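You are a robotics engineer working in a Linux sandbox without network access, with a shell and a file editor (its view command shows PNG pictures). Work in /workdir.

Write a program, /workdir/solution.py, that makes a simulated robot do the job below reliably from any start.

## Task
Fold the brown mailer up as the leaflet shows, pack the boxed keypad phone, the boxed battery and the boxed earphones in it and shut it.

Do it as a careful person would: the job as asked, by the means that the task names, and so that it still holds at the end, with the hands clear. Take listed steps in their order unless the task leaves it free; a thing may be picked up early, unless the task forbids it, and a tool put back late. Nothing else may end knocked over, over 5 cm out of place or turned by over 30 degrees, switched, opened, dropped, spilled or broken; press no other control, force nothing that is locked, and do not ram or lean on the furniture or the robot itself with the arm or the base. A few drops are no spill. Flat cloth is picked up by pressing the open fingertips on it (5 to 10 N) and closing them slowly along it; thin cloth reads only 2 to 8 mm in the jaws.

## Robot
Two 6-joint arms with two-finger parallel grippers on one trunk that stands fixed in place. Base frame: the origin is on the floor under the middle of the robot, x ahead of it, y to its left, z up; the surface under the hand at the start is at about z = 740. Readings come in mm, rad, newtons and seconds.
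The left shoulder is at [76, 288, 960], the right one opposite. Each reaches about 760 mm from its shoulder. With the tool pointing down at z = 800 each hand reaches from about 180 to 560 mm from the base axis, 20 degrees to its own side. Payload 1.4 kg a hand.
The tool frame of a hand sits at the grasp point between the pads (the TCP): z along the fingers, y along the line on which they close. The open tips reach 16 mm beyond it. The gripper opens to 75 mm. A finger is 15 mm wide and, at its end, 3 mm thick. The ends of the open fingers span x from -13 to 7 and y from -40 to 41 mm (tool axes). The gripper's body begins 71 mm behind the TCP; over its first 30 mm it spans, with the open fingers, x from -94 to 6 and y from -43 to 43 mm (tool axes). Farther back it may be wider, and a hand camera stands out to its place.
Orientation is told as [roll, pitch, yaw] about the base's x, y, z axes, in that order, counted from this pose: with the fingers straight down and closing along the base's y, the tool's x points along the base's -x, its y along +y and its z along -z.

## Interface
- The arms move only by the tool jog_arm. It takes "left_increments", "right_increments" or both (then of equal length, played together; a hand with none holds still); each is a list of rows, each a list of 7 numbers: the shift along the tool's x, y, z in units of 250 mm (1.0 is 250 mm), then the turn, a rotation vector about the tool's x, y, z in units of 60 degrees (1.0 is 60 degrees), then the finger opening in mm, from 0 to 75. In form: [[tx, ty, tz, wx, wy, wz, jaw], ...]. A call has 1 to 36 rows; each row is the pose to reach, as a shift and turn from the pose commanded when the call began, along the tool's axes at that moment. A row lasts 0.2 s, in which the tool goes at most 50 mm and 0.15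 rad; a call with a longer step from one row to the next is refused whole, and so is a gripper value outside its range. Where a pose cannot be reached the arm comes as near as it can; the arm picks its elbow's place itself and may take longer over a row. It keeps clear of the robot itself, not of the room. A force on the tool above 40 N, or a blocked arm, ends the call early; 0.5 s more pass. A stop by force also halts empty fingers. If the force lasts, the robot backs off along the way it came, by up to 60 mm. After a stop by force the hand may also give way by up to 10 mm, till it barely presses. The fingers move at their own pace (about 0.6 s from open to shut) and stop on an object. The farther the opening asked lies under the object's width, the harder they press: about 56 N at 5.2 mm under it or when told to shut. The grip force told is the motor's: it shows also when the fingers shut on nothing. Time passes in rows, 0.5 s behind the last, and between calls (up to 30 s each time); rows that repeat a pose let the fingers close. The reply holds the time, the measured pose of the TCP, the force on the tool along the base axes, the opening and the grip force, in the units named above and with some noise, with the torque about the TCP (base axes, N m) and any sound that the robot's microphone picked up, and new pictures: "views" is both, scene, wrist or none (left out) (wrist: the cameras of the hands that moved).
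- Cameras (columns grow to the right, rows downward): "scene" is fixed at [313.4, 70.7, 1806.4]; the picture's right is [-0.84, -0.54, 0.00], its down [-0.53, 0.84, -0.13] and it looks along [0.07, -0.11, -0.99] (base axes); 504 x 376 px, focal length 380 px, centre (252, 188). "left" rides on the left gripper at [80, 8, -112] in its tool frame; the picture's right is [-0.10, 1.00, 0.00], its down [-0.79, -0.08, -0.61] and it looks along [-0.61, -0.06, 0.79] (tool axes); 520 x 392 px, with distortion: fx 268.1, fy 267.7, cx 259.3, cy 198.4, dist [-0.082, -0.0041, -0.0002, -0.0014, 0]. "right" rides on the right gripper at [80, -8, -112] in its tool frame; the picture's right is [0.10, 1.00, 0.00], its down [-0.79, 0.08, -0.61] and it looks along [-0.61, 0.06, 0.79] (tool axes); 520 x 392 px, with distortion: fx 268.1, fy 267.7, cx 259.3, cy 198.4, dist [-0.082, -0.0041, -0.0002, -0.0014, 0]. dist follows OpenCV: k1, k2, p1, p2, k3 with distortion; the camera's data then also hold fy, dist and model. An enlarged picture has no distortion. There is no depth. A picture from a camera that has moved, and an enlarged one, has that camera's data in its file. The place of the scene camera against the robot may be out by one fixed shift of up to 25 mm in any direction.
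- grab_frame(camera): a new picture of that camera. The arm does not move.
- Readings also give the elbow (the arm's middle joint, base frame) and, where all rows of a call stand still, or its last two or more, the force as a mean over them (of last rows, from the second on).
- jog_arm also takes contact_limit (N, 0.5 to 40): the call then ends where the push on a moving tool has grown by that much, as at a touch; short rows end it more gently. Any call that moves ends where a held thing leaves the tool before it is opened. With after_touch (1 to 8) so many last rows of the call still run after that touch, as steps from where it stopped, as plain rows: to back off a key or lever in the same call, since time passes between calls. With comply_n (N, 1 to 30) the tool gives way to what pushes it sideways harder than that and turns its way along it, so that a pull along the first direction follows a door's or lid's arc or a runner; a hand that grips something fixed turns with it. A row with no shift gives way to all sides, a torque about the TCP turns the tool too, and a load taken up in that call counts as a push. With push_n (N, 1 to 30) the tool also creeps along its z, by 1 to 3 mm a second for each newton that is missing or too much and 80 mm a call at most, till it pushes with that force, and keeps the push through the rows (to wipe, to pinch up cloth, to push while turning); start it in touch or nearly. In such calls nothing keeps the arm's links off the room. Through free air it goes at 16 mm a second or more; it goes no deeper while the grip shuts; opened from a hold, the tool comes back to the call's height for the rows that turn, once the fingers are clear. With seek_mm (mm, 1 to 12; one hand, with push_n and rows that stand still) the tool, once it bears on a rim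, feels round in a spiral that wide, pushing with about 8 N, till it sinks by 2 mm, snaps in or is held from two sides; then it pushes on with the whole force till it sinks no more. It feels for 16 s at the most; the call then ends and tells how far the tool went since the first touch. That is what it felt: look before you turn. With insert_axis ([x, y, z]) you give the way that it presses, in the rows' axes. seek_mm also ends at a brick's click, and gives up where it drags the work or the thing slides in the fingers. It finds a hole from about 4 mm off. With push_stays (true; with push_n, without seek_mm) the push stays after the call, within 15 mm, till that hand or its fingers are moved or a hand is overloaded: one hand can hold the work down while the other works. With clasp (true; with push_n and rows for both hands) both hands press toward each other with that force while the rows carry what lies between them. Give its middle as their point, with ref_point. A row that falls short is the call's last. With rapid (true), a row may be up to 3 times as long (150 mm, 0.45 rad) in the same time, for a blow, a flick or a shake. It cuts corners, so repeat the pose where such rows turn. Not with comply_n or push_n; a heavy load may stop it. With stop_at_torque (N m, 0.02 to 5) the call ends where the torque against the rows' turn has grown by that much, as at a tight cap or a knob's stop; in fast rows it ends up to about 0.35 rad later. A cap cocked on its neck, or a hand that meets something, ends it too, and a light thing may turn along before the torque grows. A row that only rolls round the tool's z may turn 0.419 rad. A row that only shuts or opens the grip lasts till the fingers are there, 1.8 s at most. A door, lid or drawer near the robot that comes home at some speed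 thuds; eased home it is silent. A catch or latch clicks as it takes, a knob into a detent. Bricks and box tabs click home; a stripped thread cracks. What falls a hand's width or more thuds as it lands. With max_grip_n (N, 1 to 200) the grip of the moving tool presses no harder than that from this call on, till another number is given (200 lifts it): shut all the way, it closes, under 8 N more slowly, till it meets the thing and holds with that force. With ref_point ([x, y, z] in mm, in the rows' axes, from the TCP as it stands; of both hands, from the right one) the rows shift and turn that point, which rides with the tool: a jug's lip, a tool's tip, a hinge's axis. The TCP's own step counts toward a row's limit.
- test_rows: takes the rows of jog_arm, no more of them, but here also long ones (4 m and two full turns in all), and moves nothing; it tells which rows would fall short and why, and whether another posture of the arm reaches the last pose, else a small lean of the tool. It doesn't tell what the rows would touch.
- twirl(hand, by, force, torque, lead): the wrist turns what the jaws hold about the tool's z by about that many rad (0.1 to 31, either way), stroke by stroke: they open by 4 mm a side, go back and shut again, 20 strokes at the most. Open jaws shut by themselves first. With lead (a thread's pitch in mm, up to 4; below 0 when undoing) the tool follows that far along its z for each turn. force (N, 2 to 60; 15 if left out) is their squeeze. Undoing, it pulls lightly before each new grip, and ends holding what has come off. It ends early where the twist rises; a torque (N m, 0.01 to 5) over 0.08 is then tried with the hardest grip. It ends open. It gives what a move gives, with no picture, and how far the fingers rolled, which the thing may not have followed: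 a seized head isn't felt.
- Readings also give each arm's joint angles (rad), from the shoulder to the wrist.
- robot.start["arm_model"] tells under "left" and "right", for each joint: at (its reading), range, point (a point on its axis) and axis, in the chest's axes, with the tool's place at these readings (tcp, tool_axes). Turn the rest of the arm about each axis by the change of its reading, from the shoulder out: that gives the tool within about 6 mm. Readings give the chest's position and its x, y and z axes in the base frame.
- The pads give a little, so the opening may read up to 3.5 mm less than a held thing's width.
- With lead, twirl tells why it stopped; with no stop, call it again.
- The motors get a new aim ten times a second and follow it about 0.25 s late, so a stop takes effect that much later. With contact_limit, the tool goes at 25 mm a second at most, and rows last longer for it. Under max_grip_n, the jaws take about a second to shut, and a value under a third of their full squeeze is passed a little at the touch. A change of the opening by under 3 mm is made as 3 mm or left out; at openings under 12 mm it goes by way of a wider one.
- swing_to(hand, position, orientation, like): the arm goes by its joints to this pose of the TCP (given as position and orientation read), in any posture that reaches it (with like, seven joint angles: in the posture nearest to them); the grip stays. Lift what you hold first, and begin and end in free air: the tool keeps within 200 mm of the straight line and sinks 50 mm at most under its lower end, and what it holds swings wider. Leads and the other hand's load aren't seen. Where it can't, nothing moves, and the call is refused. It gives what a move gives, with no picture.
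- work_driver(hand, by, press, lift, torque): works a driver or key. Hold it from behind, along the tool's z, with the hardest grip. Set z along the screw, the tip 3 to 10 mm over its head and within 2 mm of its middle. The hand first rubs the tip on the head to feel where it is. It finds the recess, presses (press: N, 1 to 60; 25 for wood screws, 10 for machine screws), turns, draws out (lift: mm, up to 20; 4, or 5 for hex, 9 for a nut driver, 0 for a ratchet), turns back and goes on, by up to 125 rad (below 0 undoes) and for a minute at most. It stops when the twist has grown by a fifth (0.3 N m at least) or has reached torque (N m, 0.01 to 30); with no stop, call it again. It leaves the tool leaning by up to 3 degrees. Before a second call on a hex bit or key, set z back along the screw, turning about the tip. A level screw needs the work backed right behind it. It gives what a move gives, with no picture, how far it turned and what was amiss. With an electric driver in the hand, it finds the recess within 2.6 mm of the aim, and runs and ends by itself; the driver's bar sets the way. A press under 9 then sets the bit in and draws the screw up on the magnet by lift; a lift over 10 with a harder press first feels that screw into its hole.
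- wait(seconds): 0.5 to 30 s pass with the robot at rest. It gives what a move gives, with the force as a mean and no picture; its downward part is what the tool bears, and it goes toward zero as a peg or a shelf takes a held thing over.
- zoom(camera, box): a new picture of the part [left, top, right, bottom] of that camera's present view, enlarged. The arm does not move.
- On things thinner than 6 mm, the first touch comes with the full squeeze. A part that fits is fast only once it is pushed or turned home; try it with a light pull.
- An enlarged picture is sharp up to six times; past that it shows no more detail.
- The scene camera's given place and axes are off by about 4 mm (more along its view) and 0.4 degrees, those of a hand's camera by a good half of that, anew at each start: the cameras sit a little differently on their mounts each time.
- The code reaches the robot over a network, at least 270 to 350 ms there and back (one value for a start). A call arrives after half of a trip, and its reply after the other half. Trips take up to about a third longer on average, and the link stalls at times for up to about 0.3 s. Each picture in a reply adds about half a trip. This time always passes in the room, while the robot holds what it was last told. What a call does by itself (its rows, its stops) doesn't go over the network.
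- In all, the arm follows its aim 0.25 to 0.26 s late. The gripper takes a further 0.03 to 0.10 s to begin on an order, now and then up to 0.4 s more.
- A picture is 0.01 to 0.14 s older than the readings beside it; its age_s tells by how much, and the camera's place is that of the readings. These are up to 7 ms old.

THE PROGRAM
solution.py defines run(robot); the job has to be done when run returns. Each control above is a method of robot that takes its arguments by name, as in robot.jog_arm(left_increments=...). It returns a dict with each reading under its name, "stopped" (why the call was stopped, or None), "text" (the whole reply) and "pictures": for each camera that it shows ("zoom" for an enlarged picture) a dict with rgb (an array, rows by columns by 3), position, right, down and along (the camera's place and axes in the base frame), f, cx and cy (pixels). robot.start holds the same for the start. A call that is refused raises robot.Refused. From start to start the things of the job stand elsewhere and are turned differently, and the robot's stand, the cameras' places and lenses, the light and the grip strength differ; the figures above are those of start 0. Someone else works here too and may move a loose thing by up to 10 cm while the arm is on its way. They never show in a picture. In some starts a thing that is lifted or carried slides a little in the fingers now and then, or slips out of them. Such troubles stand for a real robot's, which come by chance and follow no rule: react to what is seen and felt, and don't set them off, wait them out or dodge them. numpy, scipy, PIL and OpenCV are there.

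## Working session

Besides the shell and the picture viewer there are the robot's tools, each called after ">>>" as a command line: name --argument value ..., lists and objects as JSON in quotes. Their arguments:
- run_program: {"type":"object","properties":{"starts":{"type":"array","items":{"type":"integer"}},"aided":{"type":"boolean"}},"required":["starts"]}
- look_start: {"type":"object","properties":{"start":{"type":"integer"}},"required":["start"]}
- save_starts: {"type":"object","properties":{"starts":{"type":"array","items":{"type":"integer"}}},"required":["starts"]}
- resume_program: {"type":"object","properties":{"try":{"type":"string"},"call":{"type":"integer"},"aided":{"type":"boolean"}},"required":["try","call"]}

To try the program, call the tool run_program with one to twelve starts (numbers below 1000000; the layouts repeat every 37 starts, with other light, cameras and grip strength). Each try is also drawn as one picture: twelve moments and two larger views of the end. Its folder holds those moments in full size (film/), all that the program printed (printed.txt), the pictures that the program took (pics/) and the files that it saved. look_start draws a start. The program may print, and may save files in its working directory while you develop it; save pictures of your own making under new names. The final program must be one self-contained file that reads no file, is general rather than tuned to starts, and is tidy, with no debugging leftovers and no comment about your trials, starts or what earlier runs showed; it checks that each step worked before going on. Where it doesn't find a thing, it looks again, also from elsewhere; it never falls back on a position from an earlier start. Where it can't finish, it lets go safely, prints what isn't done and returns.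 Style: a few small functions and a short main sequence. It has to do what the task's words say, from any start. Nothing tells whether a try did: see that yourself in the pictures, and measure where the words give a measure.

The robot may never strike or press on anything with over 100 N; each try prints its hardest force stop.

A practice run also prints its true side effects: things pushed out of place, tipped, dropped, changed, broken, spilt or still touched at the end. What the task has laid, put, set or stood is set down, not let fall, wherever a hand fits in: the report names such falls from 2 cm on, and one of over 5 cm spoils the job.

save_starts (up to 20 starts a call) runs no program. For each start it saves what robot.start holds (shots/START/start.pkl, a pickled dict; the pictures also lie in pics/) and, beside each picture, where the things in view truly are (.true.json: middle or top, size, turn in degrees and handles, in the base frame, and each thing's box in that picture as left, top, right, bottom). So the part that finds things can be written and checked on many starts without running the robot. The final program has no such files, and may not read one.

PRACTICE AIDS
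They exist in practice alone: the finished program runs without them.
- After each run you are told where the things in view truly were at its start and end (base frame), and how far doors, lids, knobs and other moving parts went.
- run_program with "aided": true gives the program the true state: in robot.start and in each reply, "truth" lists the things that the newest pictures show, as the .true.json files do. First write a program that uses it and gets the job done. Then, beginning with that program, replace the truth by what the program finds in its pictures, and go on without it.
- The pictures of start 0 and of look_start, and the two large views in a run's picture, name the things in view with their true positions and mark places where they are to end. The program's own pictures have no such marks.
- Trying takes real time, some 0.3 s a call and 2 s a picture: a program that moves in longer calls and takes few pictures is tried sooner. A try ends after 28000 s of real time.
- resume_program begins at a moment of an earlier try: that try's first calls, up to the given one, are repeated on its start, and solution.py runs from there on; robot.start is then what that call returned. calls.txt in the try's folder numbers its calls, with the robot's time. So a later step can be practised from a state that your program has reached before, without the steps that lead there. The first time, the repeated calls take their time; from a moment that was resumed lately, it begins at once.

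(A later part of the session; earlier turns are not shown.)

```bash
cd /workdir; cat src/h_goods.py src/j_main.py
```

```text
# ---------------------------------------------------------------- the goods

PAD = (0, 0, 9)                                              # the part of the pads that holds a good
LIFT = 32
BERTHS = {                                  # place in the box, heading for the left hand, tilt, the leans that fit in
    "phone": ((12, 0, CARD), -90, 14, (25, 15, 35)),
    "battery": ((0, 33, CARD + 19), 0, 0, (30, 38, 24)),
    "earphones": ((0, -33, CARD + 19), 0, 0, (30, 38, 24))}


def grasp(place, heading, lean, up=0, jaw=0, down=0):
    """The aim that holds a good across its width, leaning along its length."""
    return Mailer(*place[:2], heading).aim(LEFT, (0, 0, place[2] - TABLE + 11 + up), (lean, 0), 0, jaw, (0, 0, -down), PAD)


def ease(job, side, aim):
    """How far an arm stays, at an aim, from its limits, the trunk and what stands beside the table."""
    parts, radii = np.array([aim.place(part) for part in ((80, 0, -121), (-75, 0, -72), (-44, 0, -166))]), np.array([25, 45, 80])
    room = np.minimum(from_trunk(parts), job.table.margins(parts)[:, 1] + 25) - radii
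    return min(*room, 150 * inverse(side, aim.place((0, 0, 0)), aim.R)[1])


def way_to_take(job, place, heading, leans):
    """Hand, heading and lean for taking a good that lies so, or None."""
    side = min(NAME, key=lambda side: abs(place[1] - 300 * side))
    ways = [(side, turn, lean) for lean in leans for turn in heading % 180 - np.array([0, 180])]
    scores = [min(30, *(ease(job, side, grasp(place, turn, lean, up)) for up in (0, 75))) for _, turn, lean in ways]
    return ways[np.argmax(scores)] if max(scores) > 10 else None


def seen_in(job, good, views, height=0):
    for view in views:
        job.sight.adopt(job.sight.gather(), view)
        if good.spot(view, job.table, height):
            return True
    return False


SEARCH = [((270, 330, 160), (0, 0), 0), ((400, 230, 230), (5, 10), 20), ((480, 300, 230), (25, -5), 0), ((290, 240, 230), (-15, 5), 40)]


def seek(job, good):
    """Look for a good on the table, from more and more places."""
    for posture in SEARCH:
        views = job.views({side: [Mailer(0, 0, 0).aim(side, *posture, jaw=75)] for side in NAME})
        halves = (job.overview(np.array([480, 270.0 * side, TABLE]), 330) for side in sorted(NAME, reverse=good.size[0] > 100))
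        if seen_in(job, good, halves) or seen_in(job, good, views):
            return True
    return False


def draw_near(job, good):
    """Press a fingertip on a good that no hand can take, and slide it to where one can."""
    side = min(NAME, key=lambda side: abs(good.place[1] - 300 * side))
    way = unit([450, 300 * side, TABLE] - good.place)
    reach = good.place - [60, 300 * side, TABLE]

    def finger(shift, up, press=0):
        lean = np.interp(np.linalg.norm(reach + shift * way), [200, 450, 640], [-25, 10, 45])
        aim = grasp(good.place + shift * way, np.degrees(np.arctan2(reach[1], reach[0])), lean, good.size[2] - 10 + up)
        return replace(aim, tip=TIP, force=press * (0.45 * way * (shift > 0) - UP))
    job.move({side: [parked(side), finger(0, 60), finger(0, 10)]})
    job.move({side: [finger(0, 0, 1), finger(0, 0, 5), finger(5, 0, 5), finger(100, 0, 5), finger(100, 3), finger(100, 60)]}, 12)
    job.move({side: [parked(side)]})
    good.place = good.place + 100 * way


def take(job, good, side, heading, lean):
    """Look at a good from just above it, and lift it. Gives the heading at which it is held, or None."""
    meant, jaw = good.place, min(good.size[1] + 24, 75)
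    halfway = grasp((meant + [330, 330 * side, TABLE]) / 2, heading / 2, lean / 2, 110, jaw)
    job.move({side: [replace(parked(side), jaw=jaw)]})
    found = seen_in(job, good, job.views({side: [halfway, grasp(meant, heading, lean, 75, jaw)]}))
    turn = (good.heading - heading + 90) % 180 - 90; note('hover %s %s %.0f %s' % (good.name, fmt(good.place), good.heading, found))
    if found and np.linalg.norm(good.place - meant) < 25 and abs(turn) < 15:
        heading += turn
        job.move({side: [grasp(good.place, heading, lean, up, jaw) for up in (40, 15, 0, 0)] + [grasp(good.place, heading, lean)] * 4}, 20); note('grip', side)
        if abs(job.arms[side].width - good.size[1] + 2) < 5:
            if job.arms.move({side: [grasp(good.place, heading, lean, LIFT)]}, 20, carrying=True):
                return heading
    if not found:
        good.place = None
    job.move({side: shifted(job, side, replace(job.arms[side].aim, jaw=75), (0, 0, 0), (0, 0, 0), (0, 0, 70)) + [parked(side)]})


def set_down(job, good, side, way, final):
    """Carry a good along the way and let go of it once it rests at the final aim.
    Where the way is barred, the good goes back to where it lay. True if it has arrived."""
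    def lower(way, end):
        return (job.arms.move({side: way + shifted(job, side, end, (0, 0, 25))}, 35, carrying=True) and
                job.arms.move({side: shifted(job, side, end, (0, 0, 4)) + [end] * 2}, 8, carrying=True))
    arm = job.arms[side]
    back = [*way[::-1], arm.aim], shifted(job, side, arm.aim, (0, 0, -LIFT))[0]
    arrived = lower(way, final); note('down', side)
    if not arrived and arm.width > 20:
        nearest = np.argmin([np.linalg.norm(aim.point - arm.aim.point) for aim in back[0]])
        lower(back[0][nearest:], back[1])
    held = arm.width > 20
    opened = replace(arm.aim, jaw=good.size[1] + 9 if held else 0, force=np.zeros(3))
    job.move({side: [opened] * 4 + shifted(job, side, opened, (0, 0, 75 if held else 20))}, 20)
    return arrived and held


def busy_map(job, stages):
    """For each cell of GRID, its distance from where the blank will pass and the hands will work."""
    free = np.ones(GRID.shape[:2], np.uint8)
    for box in stages:
        x, y, _ = np.moveaxis(np.clip((GRID - box.place) @ yaw(box.heading) + 300.5, 0, 599).astype(int), -1, 0)
        free[PATTERN[y, x] >= 0] = 0
    x, y, _ = np.moveaxis((GRID - stages[-1].place) @ yaw(stages[-1].heading), -1, 0)
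    free[(x > -160) & (y < 330) & ((y > -280) & (x < 140) | (y > -150) & (x < 290))] = 0
    return 4 * cv2.distanceTransform(free, cv2.DIST_L2, 5)


def distance(busy, good, place, heading):
    corners = np.array([(x, y, 0) for x in (-0.5, 0, 0.5) for y in (-0.5, 0.5)]) * good.size @ yaw(heading).T + place
    return map_coordinates(busy, ((corners - GRID[0, 0])[:, :2] / 4).T, order=1).min()


def shelve(job, good, busy):
    """Move a good to the nearest free place from which a hand can pack it."""
    way = way_to_take(job, good.place, good.heading, (15, 25, 0, 35, -15, 42, -28))
    if way is None:
        return draw_near(job, good)
    side, heading, lean = way
    others = [other.place for other in job.goods if other is not good and other.place is not None] + [job.box.place]
    places = [np.array([x, y * side, TABLE]) for x in range(300, 601, 20) for y in range(230, 461, 15)]
    options = [(min(distance(busy, good, place, turn), 25) * 20 - np.linalg.norm(place - good.place) / 2 - abs(turn) / 4, n, turn)
               for n, place in enumerate(places) for turn in (0, -45 * side, -90 * side)
               if job.table.inside(place) > 25 + good.size[0] / 2 and np.linalg.norm(others - place, axis=1).min() > 60 + good.size[0] / 2]
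    for _, n, turn in sorted(options, reverse=True):
        if min(ease(job, side, grasp(places[n], turn, lean, up)) for up in (0, 75)) > 15 and way_to_take(job, places[n], turn, BERTHS[good.name][3]):
            heading = take(job, good, side, heading, lean)
            if heading is not None:
                over = [grasp((good.place + places[n]) / 2, (heading + turn) / 2, lean, LIFT), grasp(places[n], turn, lean, LIFT)]
                held = set_down(job, good, side, over, grasp(places[n], turn, lean, down=1))
                good.place, good.heading = places[n] if held else None, turn
                job.move({side: [parked(side)]})
            return
    raise Failed("there is no room for the %s" % good.name)


def clear_goods(job, stages):
    """Move the goods out of the way of the blank, which is to pass through the stages."""
    busy = busy_map(job, stages)
    for good in job.goods:
        seek(job, good)
    for good in job.goods * 4:
        if (good.place is not None or seek(job, good)) and distance(busy, good, good.place, good.heading) < 8:
            shelve(job, good, busy)


def lay_in(job, good, side, heading, lean):
    """Take a good and lay it in its berth."""
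    (x, y, z), turn, tilt, _ = BERTHS[good.name]
    box = job.box

    def over(y, z, down=0):
        aim = grasp(box.place + yaw(box.heading) @ [x, y, z], box.heading + turn * side, lean, down=down)
        return replace(aim, R=rot(yaw(box.heading) @ np.radians([0, -tilt, 0])) @ aim.R)
    heading = take(job, good, side, heading, lean)
    if heading is not None:
        beside = over(250 * side, 90)
        turning = grasp((good.place + beside.point) / 2 * [1, 1, 0] + TABLE * UP, (heading + box.heading + turn * side) / 2, lean, 70)
        good.place = None
        if set_down(job, good, side, [turning, beside, over(y, 90)], over(y, z + 0.45 * tilt, 1)):
            job.move({side: [over(y, 105)]})
        job.move({side: [over(250 * side, 105)]})


def packed(job, good):
    """Whether a good is seen to lie inside the box."""
    box, top = job.box, BERTHS[good.name][0][2] + good.size[2]
    inside = np.array([(x, y, top) for x in range(-54, 55, 2) for y in range(-88, 89, 2)]) @ yaw(box.heading).T + box.place
    for side in NAME:
        view = job.views({side: [box.aim(side, (-25, 75, 150), (12, -12), -20, 75)], -side: [aside(job, -side)]})[0]
        job.move({side: [aside(job, side)]})
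        job.sight.adopt(job.sight.gather(), view)
        share = 4 * np.nansum(view.sample(np.float32(good.coloured(*view.tints())), inside)) / np.prod(good.size[:2]); note('share %.2f' % share)
        if share > 0.28:
            return True
    return False


def pack(job, number):
    good = job.goods[number]
    if good.place is None:
        survey(job, {})
        if packed(job, good):
            return True
        if not seek(job, good):
            raise Failed("the %s is not to be found" % good.name)
    way = way_to_take(job, good.place, good.heading, BERTHS[good.name][3])
    if way is None:
        return shelve(job, good, busy_map(job, [job.box]))
    survey(job, {})
    lay_in(job, good, *way)


# ---------------------------------------------------------------- the job

def lay_out(job):
    """Move the goods aside and slide the blank in front of the robot."""
    job.find_table()
    clear_goods(job, [between(job.box, job.flat, share) for share in np.linspace(0, 1, 13)])
    place_blank(job, job.flat)
    return True


def withdraw(job):
    """Wherever the hands are, open them, draw them out along their fingers and park them."""
    for side in NAME:
        arm = job.arms[side]
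        opened = replace(arm.here(), jaw=min(arm.width + 25, 75) if arm.width > 0.8 else 0)
        out = replace(opened, point=opened.point + 130 * unit([0, -opened.R[1, 2], 0.2 - opened.R[2, 2]]))
        wide = replace(out, point=np.array([min(out.point[0], 400), 250 * side, TABLE + 170]))
        job.arms.move({side: [arm.here()] * 2 + [opened] * 4}, max_grip_n=200)
        for aim in (out, wide, parked(side)):
            job.arms.move({side: [aim]}, 25)


def achieve(job, step, *details):
    """Take a step, again and again, till it finds its work done. After trouble, back off and find the mailer anew."""
    troubled = False
    for _ in range(8):
        try:
            if troubled:
                withdraw(job)
                find_again(job)
                troubled = False
            if step(job, *details):
                return True
        except Exception as trouble:
            print("Trouble:", trouble); note('TROUBLE %s' % why(trouble), LEFT, RIGHT)
            troubled = True
    return False


STEPS = [
    ("finding the mailer", calibrate),
    ("laying it out", lay_out),
    ("raising the back wall", raise_wall, BACK),
    ("raising the front wall", raise_wall, FRONT),
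    ("folding the left ears", fold_ears, LEFT),
    ("folding the right ears", fold_ears, RIGHT),
    ("folding the left wall", fold_side, LEFT),
    ("folding the right wall", fold_side, RIGHT),
    ("packing the phone", pack, 0),
    ("packing the battery", pack, 1),
    ("packing the earphones", pack, 2),
    ("folding the tuck flap", fold_tuck),
    ("folding the left wing", fold_wing, LEFT),
    ("folding the right wing", fold_wing, RIGHT),
    ("shutting the lid", shut)]


def run(robot):
    job = Job(robot)
    for number, (_, *step) in enumerate(STEPS):
        if not achieve(job, *step):
            withdraw(job)
            print("Not done:", ", ".join(name for name, *_ in STEPS[number:]))
            return
    print("The mailer is packed and shut.")
```

```bash
cd /workdir; cat src/a_kin.py src/b_arm.py src/c_box.py src/i_lid.py
```

```text
"""Fold a flat mailer into a box, pack three boxed goods in it and shut it."""
import re
from dataclasses import dataclass, replace
from itertools import product

import cv2
import numpy as np
from scipy.ndimage import map_coordinates
from scipy.spatial.transform import Rotation

TABLE = 740.0
LEFT, RIGHT = 1, -1
NAME = {LEFT: "left", RIGHT: "right"}
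UP = np.array([0.0, 0.0, 1.0])


class Failed(Exception):
    """A step did not work and cannot be put right."""


def unit(v):
    return np.asarray(v, float) / np.linalg.norm(v)


def rot(vector):
    return Rotation.from_rotvec(vector).as_matrix()


def rotvec(matrix):
    return Rotation.from_matrix(matrix).as_rotvec()


def yaw(degrees):
    return rot(UP * np.radians(degrees))


def sincos(degrees):
    return np.sin(np.radians(degrees)), np.cos(np.radians(degrees))


def axes(aim, lens):
    """Tool axes: fingers along `aim`, the hand's camera on the side of `lens`."""
    z = unit(aim)
    y = unit(np.cross(z, lens))
    return np.c_[np.cross(y, z), y, z]


# ---------------------------------------------------------------- arm kinematics

LOW = np.array([-2.583, -1.536, 0.035, -1.536, 0.035, -2.059])
HIGH = np.array([3.019, 2.059, 3.054, 1.536, 3.107, 2.059])
STIFFNESS = np.array([80, 80, 80, 10, 10, 10]) * 1e3        # N mm per rad


def forward(side, q):
    """Tool place, tool axes, and a point on and the direction of each joint's axis."""
    points = np.array([[60, 300, 919], [80, 300, 960], [80, 300, 1224], [20, 300, 1469],
                       [20, 300, 1543], [20, 300, 1543], [64, 133.7, 1543]]) * [1, side, 1]
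    hinges = np.array([[0, 0, -side], [0, 1, 0], [0, 1, 0], [0, 1, 0], [-side, 0, 0], [0, 1, 0.0]])
    R, p = np.eye(3), np.zeros(3)
    for i, turn in enumerate(rot(hinges * q[:, None])):
        place = R @ points[i] + p
        hinges[i] = R @ hinges[i]
        R = R @ turn
        p, points[i] = place - R @ points[i], place
    return R @ points[6] + p, R @ [[1, 0, 0], [0, 0, -side], [0, side, 0]], points[:6], hinges


def inverse(side, p, R):
    """Joint angles for a tool pose, and how far (rad) they stay from the arm's limits."""
    wrist = p - R @ [44, 0, 166.3] - [60, 300 * side, 960]
    bearing = np.arctan2(wrist[1], wrist[0])
    x, _, z = (rot(-bearing * UP) @ R).T
    pitch = (np.arctan2(z[0], z[2]) + 0.5) % (2 * np.pi) - 0.5
    q5 = np.arccos(np.clip(-side * z[1], -1, 1))
    x = rot([side * q5, 0, 0]) @ rot([0, -pitch, 0]) @ x
    out = np.hypot(*wrist[:2]) - 20 - 74 * np.sin(pitch)
    rise = wrist[2] - 74 * np.cos(pitch)
    stretch = (out ** 2 + rise ** 2 - 264 ** 2 - 252.24 ** 2) / (2 * 264 * 252.24)
    bend = np.arccos(np.clip(stretch, -1, 1))
    q2 = np.arctan2(out, rise) - np.arctan2(252.24 * np.sin(bend), 264 + 252.24 * np.cos(bend))
    q3 = bend + np.arctan2(60, 245)
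    q = np.array([-side * bearing, q2, q3, pitch - q2 - q3, q5, np.arctan2(-x[2], x[0])])
    return q, min(*(q - LOW), *(HIGH - q), 2 * (0.97 - stretch))


# ---------------------------------------------------------------- moving the arms

TIP = (1.0, 0.0, 16.0)                                       # between the fingertips, tool axes
CORNERS = np.array([(80, 0, -121), (-80, 32, -72), (-80, -32, -72), (-44, 0, -166)])     # camera, body and wrist of a hand


@dataclass
class Aim:
    """The tool's point `tip` is at `point` and presses there with `force` and `torque`."""
    point: np.ndarray
    R: np.ndarray
    jaw: float
    tip: tuple = TIP
    force: np.ndarray = (0.0, 0.0, 0.0)
    torque: np.ndarray = (0.0, 0.0, 0.0)

    def place(self, tip):
        return self.point + self.R @ np.subtract(tip, self.tip)

    def toward(self, other, share):
        start = self.place(other.tip)
        return replace(other, point=start + share * (other.point - start),
                       R=rot(share * rotvec(other.R @ self.R.T)) @ self.R,
                       force=self.force + share * np.subtract(other.force, self.force),
                       torque=self.torque + share * np.subtract(other.torque, self.torque))


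def from_trunk(points):
    """How far points of the room stay from the robot's stand."""
    x, y, z = points.T
    return np.linalg.norm(np.maximum([x - 163, abs(y) - 440, z - 875], 0), axis=0)


def within_reach(side, aim):
    """The aim, its fingers tipped away from the shoulder as far as the arm needs to reach it."""
    axis = unit(np.cross(aim.R[:, 2], aim.point - [60, 300 * side, 960]))
    for tilt in np.radians(range(0, 25, 2)):
        tipped = replace(aim, R=rot(tilt * axis) @ aim.R)
        if inverse(side, tipped.place((0, 0, 0)), tipped.R)[1] > 0.07:
            return tipped
    return aim


class Arm:
    """One arm. `error` holds its joints' offsets (6), a shift (3) and its camera's seat (6)."""

    def __init__(self, side, reply):
        self.side, self.name, self.error = side, NAME[side], np.zeros(15)
        self.aim, self.extra = None, np.zeros(3)
        self.read(reply, True)

    def read(self, reply, halted=False):
        R = Rotation.from_euler("xyz", reply[self.name + "_orientation"]).as_matrix() * [-1, 1, -1]
        pose = np.array(reply[self.name + "_position"], float), R
        self.q = inverse(self.side, *pose)[0]
        self.width, self.squeeze = reply[self.name + "_grip_width"], reply[self.name + "_grip_force"]
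        if halted:
            self.command, self.aim = pose, self.here()

    def pose(self):
        p, R, _, _ = forward(self.side, self.q + self.error[:6])
        return p + self.error[6:9], R

    def here(self):
        p, R = self.pose()
        return Aim(p + R @ TIP, R, self.aim.jaw if self.aim else 75)

    def tip(self):
        p, R = self.pose()
        return p + R @ self.aim.tip

    def force(self):
        """What the tip presses with, from how far the soft joints lag their command."""
        p, R, points, hinges = forward(self.side, self.q + self.error[:6])
        weight = 1 / np.array([350, 600, 600, 80, 60, 60])
        levers = np.cross(hinges, p + R @ self.aim.tip - points)
        torque = STIFFNESS * (inverse(self.side, *self.command)[0] - self.q)
        return np.linalg.lstsq(levers * weight[:, None], torque * weight, rcond=None)[0]

    def force_for(self, shift):
        """The force that would shift the tip by this much."""
        p, R, points, hinges = forward(self.side, self.q + self.error[:6])
        levers = np.cross(hinges, p + R @ self.aim.tip - points)
        return np.linalg.solve(levers.T / STIFFNESS @ levers, shift)

    def joints_for(self, aim):
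        """The joint command under which the soft arm settles at the aim, tipped as far as it must be to clear the stand."""
        aim = within_reach(self.side, replace(aim, point=aim.point - self.error[6:9]))
        for _ in range(16):
            q, _ = inverse(self.side, aim.place((0, 0, 0)), aim.R)
            p, R, points, hinges = forward(self.side, q)
            load = np.cross(hinges, p + R @ aim.tip - points) @ aim.force + hinges @ aim.torque
            q = np.clip(q - self.error[:6] + load / STIFFNESS, LOW + 0.01, HIGH - 0.01)
            p, R, _, _ = forward(self.side, q)
            if from_trunk(p + CORNERS @ R.T).min() > 34:
                break
            aim = replace(aim, R=rot(np.radians([0, 1, 0])) @ aim.R)
        return q


def gap(a, b, shift, turn):
    """How many steps of the given sizes lie between two poses."""
    return int(np.ceil(max(np.linalg.norm(a[0] - b[0]) / shift, np.linalg.norm(rotvec(a[1] @ b[1].T)) / turn, 1)))


class Arms:
    def __init__(self, robot):
        self.robot, self.reply, self.clicks = robot, robot.start, 0
        self.arm = {side: Arm(side, robot.start) for side in NAME}

    def __getitem__(self, side):
        return self.arm[side]

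    def rows(self, ways, step):
        """Tool pose, jaw width and number of the aim ahead, row by row; the hands reach their n-th aims together."""
        rows = {side: [(*self[side].command, 0, 0)] for side in ways}
        for n in range(max(map(len, ways.values()))):
            legs = {side: (self[side].aim, way[min(n, len(way) - 1)]) for side, way in ways.items()}
            parts = max(max(gap((a.place(b.tip), a.R), (b.point, b.R), step, 0.125),
                            int(np.ceil(np.linalg.norm(np.subtract(a.force, b.force)) / 2.5))) for a, b in legs.values())
            for share in np.arange(1, parts + 1) / parts:
                ends = {side: forward(side, self[side].joints_for(a.toward(b, share)))[:2] for side, (a, b) in legs.items()}
                count = max(gap(rows[side][-1], ends[side], 48, 0.145) for side in ways)
                for side, (p, R) in ends.items():
                    p0, R0, _, _ = rows[side][-1]
                    rows[side] += [(p0 + (p - p0) * k, rot(rotvec(R @ R0.T) * k) @ R0, legs[side][1].jaw, n)
                                   for k in np.arange(1, count + 1) / count]
            for side in ways:
                self[side].aim = legs[side][1]
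        return {side: path[1:] for side, path in rows.items()}

    def move(self, ways, step=40, views="none", carrying=False, **options):
        """Move the hands through lists of aims, `step` mm a row. False if the move was stopped.
        Card that yields between the fingers is no reason to stop, unless something is being carried."""
        rows = self.rows(ways, step)
        lead = next(iter(rows.values()))
        for first in range(0, len(lead), 36):
            increments = {}
            for side, path in rows.items():
                p0, R0 = self[side].command
                increments[NAME[side] + "_increments"] = [np.r_[R0.T @ (p - p0) / 250, rotvec(R0.T @ R) / np.radians(60), jaw].tolist()
                                                          for p, R, jaw, _ in path[first:first + 36]]
            self.reply = self.robot.jog_arm(views=views if first + 36 >= len(lead) else "none", **increments, **options)
            for side, path in rows.items():
                self[side].command = path[:first + 36][-1][:2]
            stopped, short = self.reply["stopped"], "out of reach" in self.reply["text"]
            self.clicks += str(self.reply.get("heard")).count("click")
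            aims = {side: [self[side].aim] for side in NAME}
            for side in NAME:
                self[side].read(self.reply, stopped or short and side in ways)
            yielded = re.search(r"row (\d+).*left the tool", stopped or "")
            if yielded and not carrying:
                n = lead[min(first + int(yielded[1]), len(lead)) - 1][3]
                holding = {side: way for side, way in aims.items() if side not in ways}
                return ((not holding or self.move(holding, step)) and
                        self.move({side: way[min(n, len(way) - 1):] for side, way in ways.items()}, step, views, **options))
            if stopped or short:
                return False
        return True


# ---------------------------------------------------------------- the mailer
# Its frame: origin under the middle of the floor, x toward the lid, y to the left.
# A panel is (name, side); its points are given as they lie in the flat blank, for the left side.

CARD = 3.0
CREASES = {                                 # name: (parent, a point of the crease, way to the free edge)
    "front": ("floor", (-59, 0), (-1, 0)), "back": ("floor", (59, 0), (1, 0)),
    "lid": ("back", (122.1, 0), (1, 0)), "tuck": ("lid", (236.6, 0), (1, 0)),
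    "front ear": ("front", (0, 95), (0, 1)), "back ear": ("back", (0, 95), (0, 1)),
    "outer": ("floor", (0, 98.2), (0, 1)), "rim": ("outer", (0, 161.3), (0, 1)),
    "inner": ("rim", (0, 168.1), (0, 1)), "wing": ("lid", (0, 87), (0, 1))}
MIDDLE = {                                  # left halves of the outlines
    "floor": [(-59, 98.2), (59, 98.2)],
    "front": [(-111, 0.1), (-114, 8), (-122, 11), (-122, 95), (-59, 95)],
    "back": [(59, 95), (122.1, 95)],
    "lid": [(122.1, 87.8), (236.6, 87.8)],
    "tuck": [(236.6, 82.3), (272, 82.3), (283, 79), (290, 73), (293, 64)]}
SIDED = {
    "front ear": [(-62, 95), (-119.5, 95), (-119, 122.7), (-104, 149.5), (-62, 149.5)],
    "back ear": [(62, 95), (62, 149.5), (104, 149.5), (119, 122.7), (119.5, 95)],
    "outer": [(-60.5, 98.2), (-60.5, 161.3), (60.5, 161.3), (60.5, 98.2)],
    "rim": [(-56.4, 161.3), (-56.4, 168.1), (56.4, 168.1), (56.4, 161.3)],
    "inner": [(-56.2, 168.1), (-53.5, 229), (-43, 229), (-41, 231), (-21, 231), (-19, 229),
              (19, 229), (21, 231), (41, 231), (43, 229), (53.5, 229), (56.2, 168.1)],
    "wing": [(123, 87), (125, 95), (131, 106), (145, 122.3), (158.5, 132.3), (172.6, 140.7), (211, 140.7), (229.7, 87)]}
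OUTLINES = {(name, 0): np.array(half + [(x, -y) for x, y in half[::-1]]) for name, half in MIDDLE.items()}
OUTLINES.update({(name, side): np.array(points)[::side] * [1, side] for name, points in SIDED.items() for side in NAME})


class Mailer:
    """Where the mailer stands and how far (degrees) each crease is folded."""

    def __init__(self, x, y, heading):
        self.place, self.heading = np.array([x, y, TABLE]), heading
        self.angle = {panel: 0.0 for panel in OUTLINES if panel[0] != "floor"}

    def folded(self, angles):
        """The mailer as it would be with some creases at other angles."""
        other = Mailer(*self.place[:2], self.heading)
        other.angle = {**self.angle, **angles}
        return other

    def frame(self, name, side=0):
        """Turn and shift that take a panel from the flat blank to its place in the mailer's frame."""
        if name == "floor":
            return np.eye(3), np.zeros(3)
        parent, (x, y), (dx, dy) = CREASES[name]
        side *= name in SIDED
        R, p = self.frame(parent, side)
        pivot = np.array([x, y * side, CARD / 2])
        turn = rot(np.radians(self.angle[name, side]) * np.array([dy * side, -dx, 0.0]))
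        return R @ turn, p + R @ (pivot - turn @ pivot)

    def aim(self, side, point, lean=(0, 0), twist=0, jaw=0, force=(0, 0, 0), tip=TIP, on="floor", roll=0):
        """An aim for a hand, told as for the left one. Point and force ride on the panel `on`;
        the hand is twisted about the upright, its fingers lean toward x and y, and it rolls about y (degrees)."""
        mirror, world = np.array([1, side, 1]), yaw(self.heading)
        R, p = self.frame(on, side)
        tool = rot(np.radians([0, roll, 0])) @ rot(np.radians([lean[1] * side, -lean[0], 0])) @ yaw(twist * side) * [-1, 1, -1]
        return Aim(self.place + world @ (R @ (point * mirror) + p), world @ tool, jaw,
                   tuple(tip * mirror), world @ R @ (force * mirror))

    def local(self, side, point, on="floor"):
        """A point of the room in the terms of `aim`."""
        R, p = self.frame(on, side)
        return R.T @ (yaw(-self.heading) @ (point - self.place) - p) * [1, side, 1]


# ---------------------------------------------------------------- the lid

OVER_GOODS = 48
TUCK_STROKE = [(-25, 15, -42, -30), (10, 10, -42, -28), (45, 10, -40, -30), (90, 20, -30, -40), (142, 30, -28, -60)]
WING_STROKE = [(0, 5, -56, 30), (60, 10, -53, 30), (100, 28, -52, 30), (135, 42, -50, 35), (182, 52, -44, 40)]


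def fetch(job):
    """Draw the packed box back to the near work place."""
    hold_front(job, RIGHT, OVER_GOODS)
    let_go(job, RIGHT)


def fold_tuck(job):
    """One hand pinches the lid and presses the box down by it; the other bends the tuck flap over."""
    def grip(jaw, out=0, down=0):
        aim = job.box.aim(RIGHT, (190 + out, 70 + out, 1.5), (0, -45), 90, jaw, on="lid", roll=90 - job.box.angle[BACK] - job.box.angle[LID])
        return replace(aim, force=-down * UP)
    survey(job, {LID: (-25, 40), TUCK: (0, 100)}, above)
    if astray(job.box, job.near):
        return fetch(job)
    turning = job.box.aim(RIGHT, (20, 200, 200), (10, -40), 45, 50)
    job.move({RIGHT: [turning, grip(50, 65)]})
    job.move({RIGHT: [grip(50)] * 2 + [grip(0)] * 5 + [grip(0, 0, 9)]}, 20); note('grip', RIGHT)
    if job.arms[RIGHT].width < 0.8:
        raise Failed("the fingers have missed the lid")
    reached = bend(job, LEFT, TUCK, (278, 5), TUCK_STROKE, 3.5); note('bent', RIGHT)
    job.move({RIGHT: [grip(0)] * 2 + [grip(40)] * 4 + [grip(40, 65), turning]}, 25)
    survey(job, {LID: (-25, 40), TUCK: (0, 100)}, above)
    return job.box.angle[TUCK] > (62 if reached else 76)


def fold_wing(job, side):
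    wing = "wing", side
    survey(job, {LID: (-10, 40), wing: (0, 100)}, above)
    if job.box.angle[wing] > 75:
        return True
    hold_front(job, -side, OVER_GOODS)
    bend(job, side, wing, (168, 125), WING_STROKE, 1.5, 15)
    let_go(job, -side)


def tuck_in(job):
    """Take the corner of lid and tuck flap between the fingertips, so that the flap passes inside the front wall,
    lower it, and press the lid home with the rear fingertip. The other hand stands behind the box as a stop."""
    def cage(lid, tuck, push=0, along=0, slack=0):
        box = job.box.folded({LID: lid, TUCK: tuck})
        x, lean, roll = read([(0, 274, -52, 2), (40, 274, -38, -3), (61, 273, -30, -21), (74, 268, -28, -28)], lid)
        depth = box.local(LEFT, box.aim(LEFT, (x, 0, 0), on="tuck").point, "lid")[2]
        jaw = min(depth / sincos(lid + roll)[1] + slack, 75)
        return box.aim(LEFT, (x, -15, 0), (0, lean), -90, jaw, (along, 0, push), (4, -jaw / 2, 16), "tuck", roll)

    def press(lid, down):
        return job.box.folded({LID: lid}).aim(LEFT, (192, -15, 0), (0, -25), -90, 70, (0, 0, down), (4, 35, 16), "lid", -8)

    def stop(x, y, z, down=0):
        return job.box.aim(RIGHT, (x, y, z), (-3, -53), 0, 0, (0, 0, -down), EDGE)
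    lid, tuck = job.box.angle[LID], job.box.angle[TUCK]
    behind = [job.box.aim(RIGHT, (45, 180, 120), (18, -50)), stop(80, 110, 40), stop(75, 25, 22)]
    job.move({RIGHT: behind})
    job.follow({RIGHT: [stop(64, 20, 12)]}, [RIGHT], step=15, most=2, slack=2.5); note('stop', RIGHT)
    job.move({RIGHT: [stop(64, 20, 2, 1), stop(64, 20, 2, 11)]}, 6, steady=True); note('stop', RIGHT)
    if lid < 64:
        job.move({LEFT: shifted(job, LEFT, cage(lid, tuck, slack=14), (0, 100, 50), (0, 0, 25), (0, 0, 6))}, 25); note('over', LEFT)
        if not job.follow({LEFT: [cage(lid, 95, 2, 0, 6), cage(lid, 108, 3, 0.5)]}, [LEFT], step=12, most=7):
            raise Failed("the fingers do not get round the tuck flap")
        for angle in (10, 25, 40, 52, 62, 74):
            if angle > lid:
                job.follow({LEFT: [cage(angle, 113, 2.8, 2.5)]}, [LEFT], step=12, most=7); note('%d' % angle, LEFT, RIGHT)
    else:
        job.move({LEFT: shifted(job, LEFT, press(lid, 0), (0, 100, 60), (0, 0, 25))}, 25)
    job.move({LEFT: [press(76, 5)]}, 10); note('open', LEFT)
    job.move({LEFT: [press(84, 6), press(92, 8), press(92, 8)]}, 8); note('pressed', LEFT)
    job.move({LEFT: rise(job, LEFT, 70) + [replace(above(job, LEFT), jaw=70)], RIGHT: [stop(66, 20, 6)] + behind[::-1]}); note('up', LEFT)
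    job.box.angle.update({LID: 90, TUCK: 90})


def shut(job):
    survey(job, {LID: (-10, 92), TUCK: (40, 110)}, above)
    if job.box.angle[LID] < 25 and astray(job.box, job.near):
        return fetch(job)
    if job.box.angle[LID] < 80:
        tuck_in(job)
    survey(job, {LID: (10, 92), TUCK: (40, 110)})
    return job.box.angle[LID] > 80
```

```bash
cd /workdir; cat src/d_see.py
```

```text
# ---------------------------------------------------------------- seeing

PANELS = list(OUTLINES)
FOLDS = PANELS[1:]
PATTERN = np.full((600, 600), -1, np.int8)                   # the flat blank, 1 px a mm: which panel is where
for number, outline in enumerate(OUTLINES.values()):
    cv2.fillPoly(PATTERN, [np.int32((outline + 300) * 16)], number, shift=4)


def border(outline, step=4):
    """Points along the sides of an outline, and the way out of it at each."""
    area = cv2.contourArea(np.float32(outline), True)
    points, ways = [], []
    for a, b in zip(outline, np.roll(outline, -1, 0)):
        along = unit(b - a)
        for s in np.arange(2.5, np.linalg.norm(b - a) - 2, step):
            points.append([*(a + s * along), CARD / 2])
            ways.append(np.sign(area) * np.array([along[1], -along[0], 0]))
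    return np.array(points), np.array(ways)


BORDERS = [border(outline) for outline in OUTLINES.values()]


class View:
    """A picture. R and p are its camera's axes and place as now believed."""

    def __init__(self, picture, arm=None):
        self.lens, self.arm = picture, arm
        self.R, self.p = np.c_[picture["right"], picture["down"], picture["along"]], np.array(picture["position"])
        self.told = self.R, self.p
        if arm:
            self.q = arm.q
            p, R, _, _ = forward(arm.side, arm.q)
            self.told = R.T @ self.R, R.T @ (self.p - p)
        self.rgb = cv2.GaussianBlur(np.float32(picture["rgb"]), (0, 0), 0.8) + 4
        red, blue = self.rgb[..., 0], self.rgb[..., 2]
        self.warmth, self.brown = np.log(red / blue), red - 0.85 * blue

    def pose(self, error):
        """The camera's axes and place, given the errors of its mount."""
        R, p = self.told
        R, p = rot(error[-3:]) @ R, p + error[-6:-3]
        if self.arm:
            place, tool, _, _ = forward(self.arm.side, self.q + error[:6])
            R, p = tool @ R, tool @ p + place + error[6:9]
        return R, p

    def project(self, points):
        """Rows and columns at which points of the room show."""
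        lens = self.lens
        x, y, z = np.moveaxis((points - self.p) @ self.R, -1, 0)
        x, y = x / np.maximum(z, 1e-3), y / np.maximum(z, 1e-3)
        k1, k2, p1, p2, _ = lens.get("dist", np.zeros(5))
        r = np.minimum(x * x + y * y, 2.5)
        gain = 1 + k1 * r + k2 * r * r
        column = (x * gain + 2 * p1 * x * y + p2 * (r + 2 * x * x)) * lens["f"] + lens["cx"] - 0.5
        row = (y * gain + 2 * p2 * x * y + p1 * (r + 2 * y * y)) * lens.get("fy", lens["f"]) + lens["cy"] - 0.5
        return row, column

    def ground(self, pixels, height):
        """Where the lines of sight through these pixels (column, row) come down to a height over the table."""
        lens = self.lens
        inner = np.array([[lens["f"], 0, lens["cx"] - 0.5], [0, lens.get("fy", lens["f"]), lens["cy"] - 0.5], [0, 0, 1]])
        flat = cv2.undistortPoints(np.float32(pixels), inner, np.float32(lens.get("dist", np.zeros(5))))[:, 0]
        rays = np.c_[flat, np.ones(len(flat))] @ self.R.T
        return np.float32(self.p[:2] + rays[:, :2] * (TABLE + height - self.p[2]) / np.minimum(rays[:, 2:], -0.05))

    def tints(self):
        """How much warmer, greener and lighter than the table top each pixel is."""
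        red, green, blue = np.moveaxis(np.log(self.rgb), -1, 0)
        tints = [red - blue, green - (red + blue) / 2, (red + green + blue) / 3]
        seen = np.array([self.sample(tint, GRID[70:230:2, 100:350:2]).ravel() for tint in tints]).T
        seen = seen[seen[:, 2] > np.nanpercentile(seen[:, 2], 90) - 0.9]
        table = np.median(seen[seen[:, 0] < np.percentile(seen[:, 0], 5) + 0.13], 0)
        return [tint - value for tint, value in zip(tints, table)]

    def sample(self, image, points):
        return map_coordinates(image, self.project(points), order=1, cval=np.nan)

    def edges(self, points, ways, reach):
        """How many `ways` (a pixel each) from each point the card ends and the table begins, else nan."""
        steps = np.arange(-reach - 4, reach + 4.1, 0.5)
        line = points[:, None] + steps[:, None] * ways[:, None]
        brown, warmth = self.sample(self.brown, line), self.sample(self.warmth, line)
        drop = brown[:, 4:-12] - brown[:, 12:-4]
        inside, beyond = warmth[:, 2:-14], np.minimum(warmth[:, 16:], warmth[:, 12:-4])
        drop[~((inside > 0.25) & (inside - beyond > 0.42) & (drop > 0.4 * brown[:, 2:-14]))] = 0
        best = np.argmax(drop * (1 - 0.3 * abs(steps[8:-8]) / reach), 1)
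        near = best[:, None] + np.arange(3, 14)
        slope = np.maximum(np.take_along_axis(brown, near - 1, 1) - np.take_along_axis(brown, near + 1, 1), 0) ** 2
        found = (slope * steps[near]).sum(1) / (slope.sum(1) + 1e-9)
        return np.where(drop.max(1) > 8, found, np.nan)


def silhouette(box, view):
    """Points of the room where the mailer should end in a view, a pixel's way outward there, and their panels."""
    world = yaw(box.heading)
    frames = [(world @ R, world @ p + box.place) for R, p in (box.frame(*panel) for panel in PANELS)]
    parts = []
    for number, ((R, p), (flat, out)) in enumerate(zip(frames, BORDERS)):
        points, out = flat @ R.T + p, out @ R.T
        facing = (view.p - points[0]) @ R[:, 2]
        points = points + np.sign(facing) * R[:, 2] * CARD / 2
        rays = points - view.p
        far = np.linalg.norm(rays, axis=1, keepdims=True)
        ways = np.cross(np.cross(out, R[:, 2]), rays)
        ways *= np.sign((ways * out).sum(1, keepdims=True)) * far / np.linalg.norm(ways, axis=1, keepdims=True) / view.lens["f"]
        keep = abs(facing) > 0.12 * far[:, 0]
        parts.append((points[keep], ways[keep], np.full(keep.sum(), number)))
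    points, ways, owners = map(np.concatenate, zip(*parts))
    size = np.linalg.norm(ways, axis=1, keepdims=True)
    free = np.ones(len(points), bool)
    for number, (R, p) in enumerate(frames):
        eye = R.T @ (view.p - p)
        for margin in (3.5, 7):
            rays = (points + ways * np.maximum(margin / size, margin) - view.p) @ R
            depth = (CARD / 2 - eye[2]) / (rays[:, 2] + 1e-9)
            x, y = np.clip(eye[:2] + depth[:, None] * rays[:, :2] + 300.5, 0, 599).astype(int).T
            free &= (PATTERN[y, x] != number) | (depth < 0) | (owners == number)
    return points[free], ways[free], owners[free]


def covered(box, view):
    """The pixels of a view that the mailer would cover."""
    mask = np.zeros(view.brown.shape, np.uint8)
    for panel, (flat, _) in zip(PANELS, BORDERS):
        R, p = box.frame(*panel)
        rows, columns = view.project((flat[::2] @ R.T + p) @ yaw(box.heading).T + box.place)
        cv2.fillPoly(mask, [np.int32(np.clip(np.c_[columns, rows], -2000, 2000))], 1)
    return mask > 0


def likeness(box, view):
    """For each pixel, from -1 to 1, how much it looks like the card that shows where the mailer is believed to be."""
    card = np.median(np.r_[0.45, view.warmth[covered(box, view) & (view.warmth > 0.25)]])
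    return np.interp(view.warmth - card, [-0.55, -0.3, -0.16, -0.07, 0.15, 0.25], [-1, -0.1, -0.2, 1, 1, -0.5])


GRID = np.stack(np.meshgrid(np.arange(-100, 1100, 4.0), np.arange(-900, 900, 4.0), [TABLE], indexing="ij"), -1)[:, :, 0]


def find_blank(view):
    """Place and heading at which a flat blank stands out best from the table in a view."""
    warmth = np.float32(np.clip(np.nan_to_num(view.sample(view.warmth, GRID)), -0.3, 0.7))
    around = np.stack(np.meshgrid(*[np.arange(-80, 81) * 4.0] * 2, [0], indexing="ij"), -1)[:, :, 0]
    best = (-np.inf,)
    for heading in range(-180, 180, 3):
        x, y, _ = np.moveaxis(np.clip(around @ yaw(heading) + 300.5, 0, 599).astype(int), -1, 0)
        card = np.uint8(PATTERN[y, x] >= 0)
        inner, outer = card - cv2.erode(card, np.ones((15, 15))), cv2.dilate(card, np.ones((11, 11))) - card
        kernel = card / card.sum() + inner / inner.sum() - 2.0 * outer / outer.sum()
        score = cv2.filter2D(warmth, -1, np.float32(kernel))[60:220, 100:350]
        i, j = np.unravel_index(score.argmax(), score.shape)
        best = max(best, (score[i, j], *GRID[i + 60, j + 100, :2], heading))
    return best[1:]


class Table:
    """The table top: a rectangle of known size, laid over what a view shows in its colour."""
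    HALF = np.array([375, 500])

    def __init__(self, view):
        warm = view.sample(view.tints()[0], GRID[::2, ::2])
        signs, best = np.float32(np.where(np.isnan(warm), 0, np.where(warm < 0.15, 1, -0.1))), (-np.inf,)
        around = np.stack(np.meshgrid(*[np.arange(-78, 79) * 8.0] * 2, [0], indexing="ij"), -1)[:, :, 0]
        for heading in range(-90, 90):
            kernel = (abs(around @ yaw(heading))[..., :2] < self.HALF).all(2)
            score = cv2.filter2D(signs, -1, np.float32(kernel), borderType=cv2.BORDER_CONSTANT)
            i, j = np.unravel_index(score.argmax(), score.shape)
            best = max(best, (score[i, j], heading, 2 * i, 2 * j))
        self.heading, self.middle = best[1], GRID[best[2:]]

    def inside(self, points):
        """How far points lie from the nearest edge; below zero beyond it."""
        return self.margins(points).min(-1)

    def margins(self, points):
        """How far points lie from the long edges and from the ends."""
        return self.HALF - abs((points - self.middle) @ yaw(self.heading))[..., :2]

    def site(self, x, heading=0):
        """A place for the mailer x mm ahead of the robot, moved off the nearer end and onto the table as far as need be."""
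        place, inward = np.array([x, np.clip(0.4 * self.middle[1], -10, 20), TABLE]), yaw(self.heading)[:, 0]
        lack, way = max(75 + 20 * abs(inward[1]) - self.margins(place)[0], 0), inward * [1, 2.5, 0]
        return Mailer(*(place + lack * way / (way @ inward))[:2], heading)


@dataclass
class Good:
    """A boxed good, the test of its colour, and where it was last seen."""
    name: str
    size: tuple
    coloured: callable
    place: np.ndarray = None
    heading: float = 0.0

    def spot(self, view, table, height=0, slack=14):
        """Look for the good in a view, lying at a height over the table. True if a patch has its colour and size."""
        mask = cv2.morphologyEx(np.uint8(self.coloured(*view.tints())), cv2.MORPH_CLOSE, np.ones((5, 5)))
        found = []
        for contour in cv2.findContours(mask, cv2.RETR_EXTERNAL, cv2.CHAIN_APPROX_SIMPLE)[0]:
            hull = cv2.convexHull(contour)
            if cv2.contourArea(hull) < 100:
                continue
            foot, top = (cv2.convexHull(view.ground(hull, height + up)) for up in (0, self.size[2]))
            area, shared = cv2.intersectConvexConvex(foot, top)
            if area > 500:
                (x, y), sides, heading = cv2.minAreaRect(shared)
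                misfit = abs(np.sort(sides)[::-1] - self.size[:2]).max() + 40 * (1 - area / np.prod(sides))
                if table.inside(np.array([x, y, 0])) > -10:
                    found.append((misfit, x, y, heading + 90 * (sides[0] < sides[1])))
        misfit, x, y, heading = min(found, default=(np.inf, 0, 0, 0))
        if misfit < slack:
            self.place, self.heading = np.array([x, y, TABLE + height]), heading
        return misfit < slack


def goods():
    return [Good("phone", (124, 54, 19), lambda warm, green, light: (warm > 0.12) & (warm < 0.55) & (light + 2 * warm > 0.45) & (light > -0.1)),
            Good("battery", (68, 44, 16), lambda warm, green, light: warm + 0.35 * np.minimum(light + 0.3, 0) > 0.92),
            Good("earphones", (72, 46, 17), lambda warm, green, light: (green < -0.17) & (warm < 0.4))]


def carries(fold, panel):
    """Whether a panel moves when a crease is folded."""
    while panel[0] != "floor" and panel != fold:
        parent = CREASES[panel[0]][0]
        panel = parent, panel[1] * (parent in SIDED)
    return panel == fold


CARRIES = np.array([[carries(fold, panel) for fold in FOLDS] for panel in PANELS])
POSE, ANGLES, JITTER = np.arange(3), 3 + np.arange(len(FOLDS)), np.arange(-6, 0)
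MOUNT = {"left": ANGLES[-1] + 1 + np.arange(15), "right": ANGLES[-1] + 16 + np.arange(15), "scene": np.arange(-12, -6)}
ARM_SPREAD = [0.03, 0.02, 0.02, 0.07, 0.04, 0.04, 8, 8, 4, 2, 2, 2, 0.006, 0.006, 0.006]


class Sight:
    """One filter for all that pictures tell: the mailer's place and creases, and the errors of arms and cameras."""

    def __init__(self, arms, box):
        self.arms, self.box = arms, box
        spread = np.r_[25, 25, 3, np.zeros(len(FOLDS)), ARM_SPREAD, ARM_SPREAD, 15, 15, 15, 0.008, 0.008, 0.008, np.zeros(6)]
        self.state, self.doubt = np.zeros(len(spread)), np.diag(spread ** 2)

    def unsettle(self, index, spread):
        """Forget what was known of these parts of the state."""
        self.doubt[index, :] = self.doubt[:, index] = 0
        self.doubt[index, index] = np.square(spread)

    def gather(self):
        box = self.box
        return np.r_[box.place[:2], box.heading, [box.angle[fold] for fold in FOLDS], self.state[ANGLES[-1] + 1:-6], np.zeros(6)]

    def adopt(self, state, view=None):
        self.state = state
        self.box.place[:2], self.box.heading = state[:2], state[2]
        self.box.angle.update(zip(FOLDS, state[ANGLES]))
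        for arm in self.arms.arm.values():
            arm.error = state[MOUNT[arm.name]]
        if view:
            R, p = view.pose(state[self.mount(view)])
            view.R, view.p = rot(state[-3:]) @ R, p + state[-6:-3]

    def mount(self, view):
        return MOUNT[view.arm.name if view.arm else "scene"]

    def slopes(self, view, points, ways, owners):
        """How many pixels each edge point moves outward as each part of the state grows."""
        box, normal = self.box, ways / (ways ** 2).sum(1, keepdims=True)
        J = np.zeros((len(points), len(self.state)))
        J[:, :2], J[:, 2] = normal[:, :2], np.cross(points - box.place, normal)[:, 2] * np.pi / 180
        for n, (name, side) in enumerate(FOLDS):
            (R, p), (_, (x, y), (dx, dy)) = box.frame(name, side), CREASES[name]
            pivot = box.place + yaw(box.heading) @ (R @ [x, y * side, CARD / 2] + p)
            axis = yaw(box.heading) @ R @ [dy * side, -dx, 0]
            J[:, ANGLES[n]] = CARRIES[owners, n] * (np.cross(points - pivot, normal) @ axis) * np.pi / 180
        J[:, JITTER] = -np.c_[normal, np.cross(points - view.p, normal)]
        error = self.state[self.mount(view)]
        R0, p0 = view.pose(error)
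        for index, nudge in zip(self.mount(view), np.eye(len(error)) * 1e-4):
            R, p = view.pose(error + nudge)
            J[:, index] = J[:, JITTER] @ np.r_[p - p0, rotvec(R @ R0.T)] / 1e-4
        return J

    def search(self, views, folds, strides=(12, 12, 6, 6, 3)):
        """Learn from views after the mailer may have shifted and these creases may stand anywhere in their ranges."""
        self.unsettle(POSE, [15, 15, 6])
        angles = ANGLES[[FOLDS.index(fold) for fold in folds]]
        self.unsettle(angles, 8)
        state, expected, doubt = self.gather(), self.gather()[angles], self.doubt.copy()
        for view in views:
            self.adopt(state, view)
        cards = [likeness(self.box, view) for view in views]

        def score(state):
            self.adopt(state)
            agreement = sum(card[covered(self.box, view)].sum() for card, view in zip(cards, views))
            return agreement - 3 * np.minimum(abs(state[angles] - expected), 20).sum()
        moves = np.eye(len(state))
        for size in strides:
            for index, (low, high) in zip(angles, folds.values()):
                state = max((state + (angle - state[index]) * moves[index] for angle in np.arange(low, high + 1, 3.0)), key=score)
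            for move in moves[POSE] * [[size], [size], [min(size / 2, 8)]]:
                state = max((state + steps * move for steps in (0, -1, 1, -2, 2)), key=score)
        self.adopt(state)
        for reach in (14, 6):
            self.doubt = doubt.copy()
            self.state[ANGLES[-1] + 1:] = state[ANGLES[-1] + 1:]
            seen = sum(self.fit(view, reach) for view in views)
        return seen

    def fit(self, view, widest=45):
        """Learn from a view. Gives how many edge points agree with the mailer as it is then believed."""
        self.unsettle(JITTER, np.repeat([0.6, 0.003], 3))
        prior = self.gather()
        self.adopt(prior, view)
        reach, doubt = None, self.doubt
        for _ in range(12):
            points, ways, owners = silhouette(self.box, view)
            J = self.slopes(view, points, ways, owners)
            if reach is None:
                reach = min(2.5 * np.sqrt(np.percentile(((J @ doubt) * J).sum(1), 80)), widest)
            reach = max(int(reach), 3)
            miss = view.edges(points, ways, reach)
            J, miss = J[np.isfinite(miss)], miss[np.isfinite(miss)]
            target, left = miss + J @ (self.state - prior), miss
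            for _ in range(4):
                scale = max(reach / 5, 0.8)
                weight = 1 / (1 + (left / scale) ** 2) ** 2 / scale ** 2
                doubt = np.linalg.solve(np.eye(len(prior)) + self.doubt @ (J.T * weight) @ J, self.doubt)
                change = doubt @ J.T @ (weight * target)
                left = target - J @ change
            self.adopt(prior + change, view)
            if reach == 3 and np.linalg.norm(left - miss) <= 0.15 * np.sqrt(len(miss)):
                break
            reach *= 0.7
        self.doubt = (doubt + doubt.T) / 2
        return int((abs(left) < 1).sum())
```

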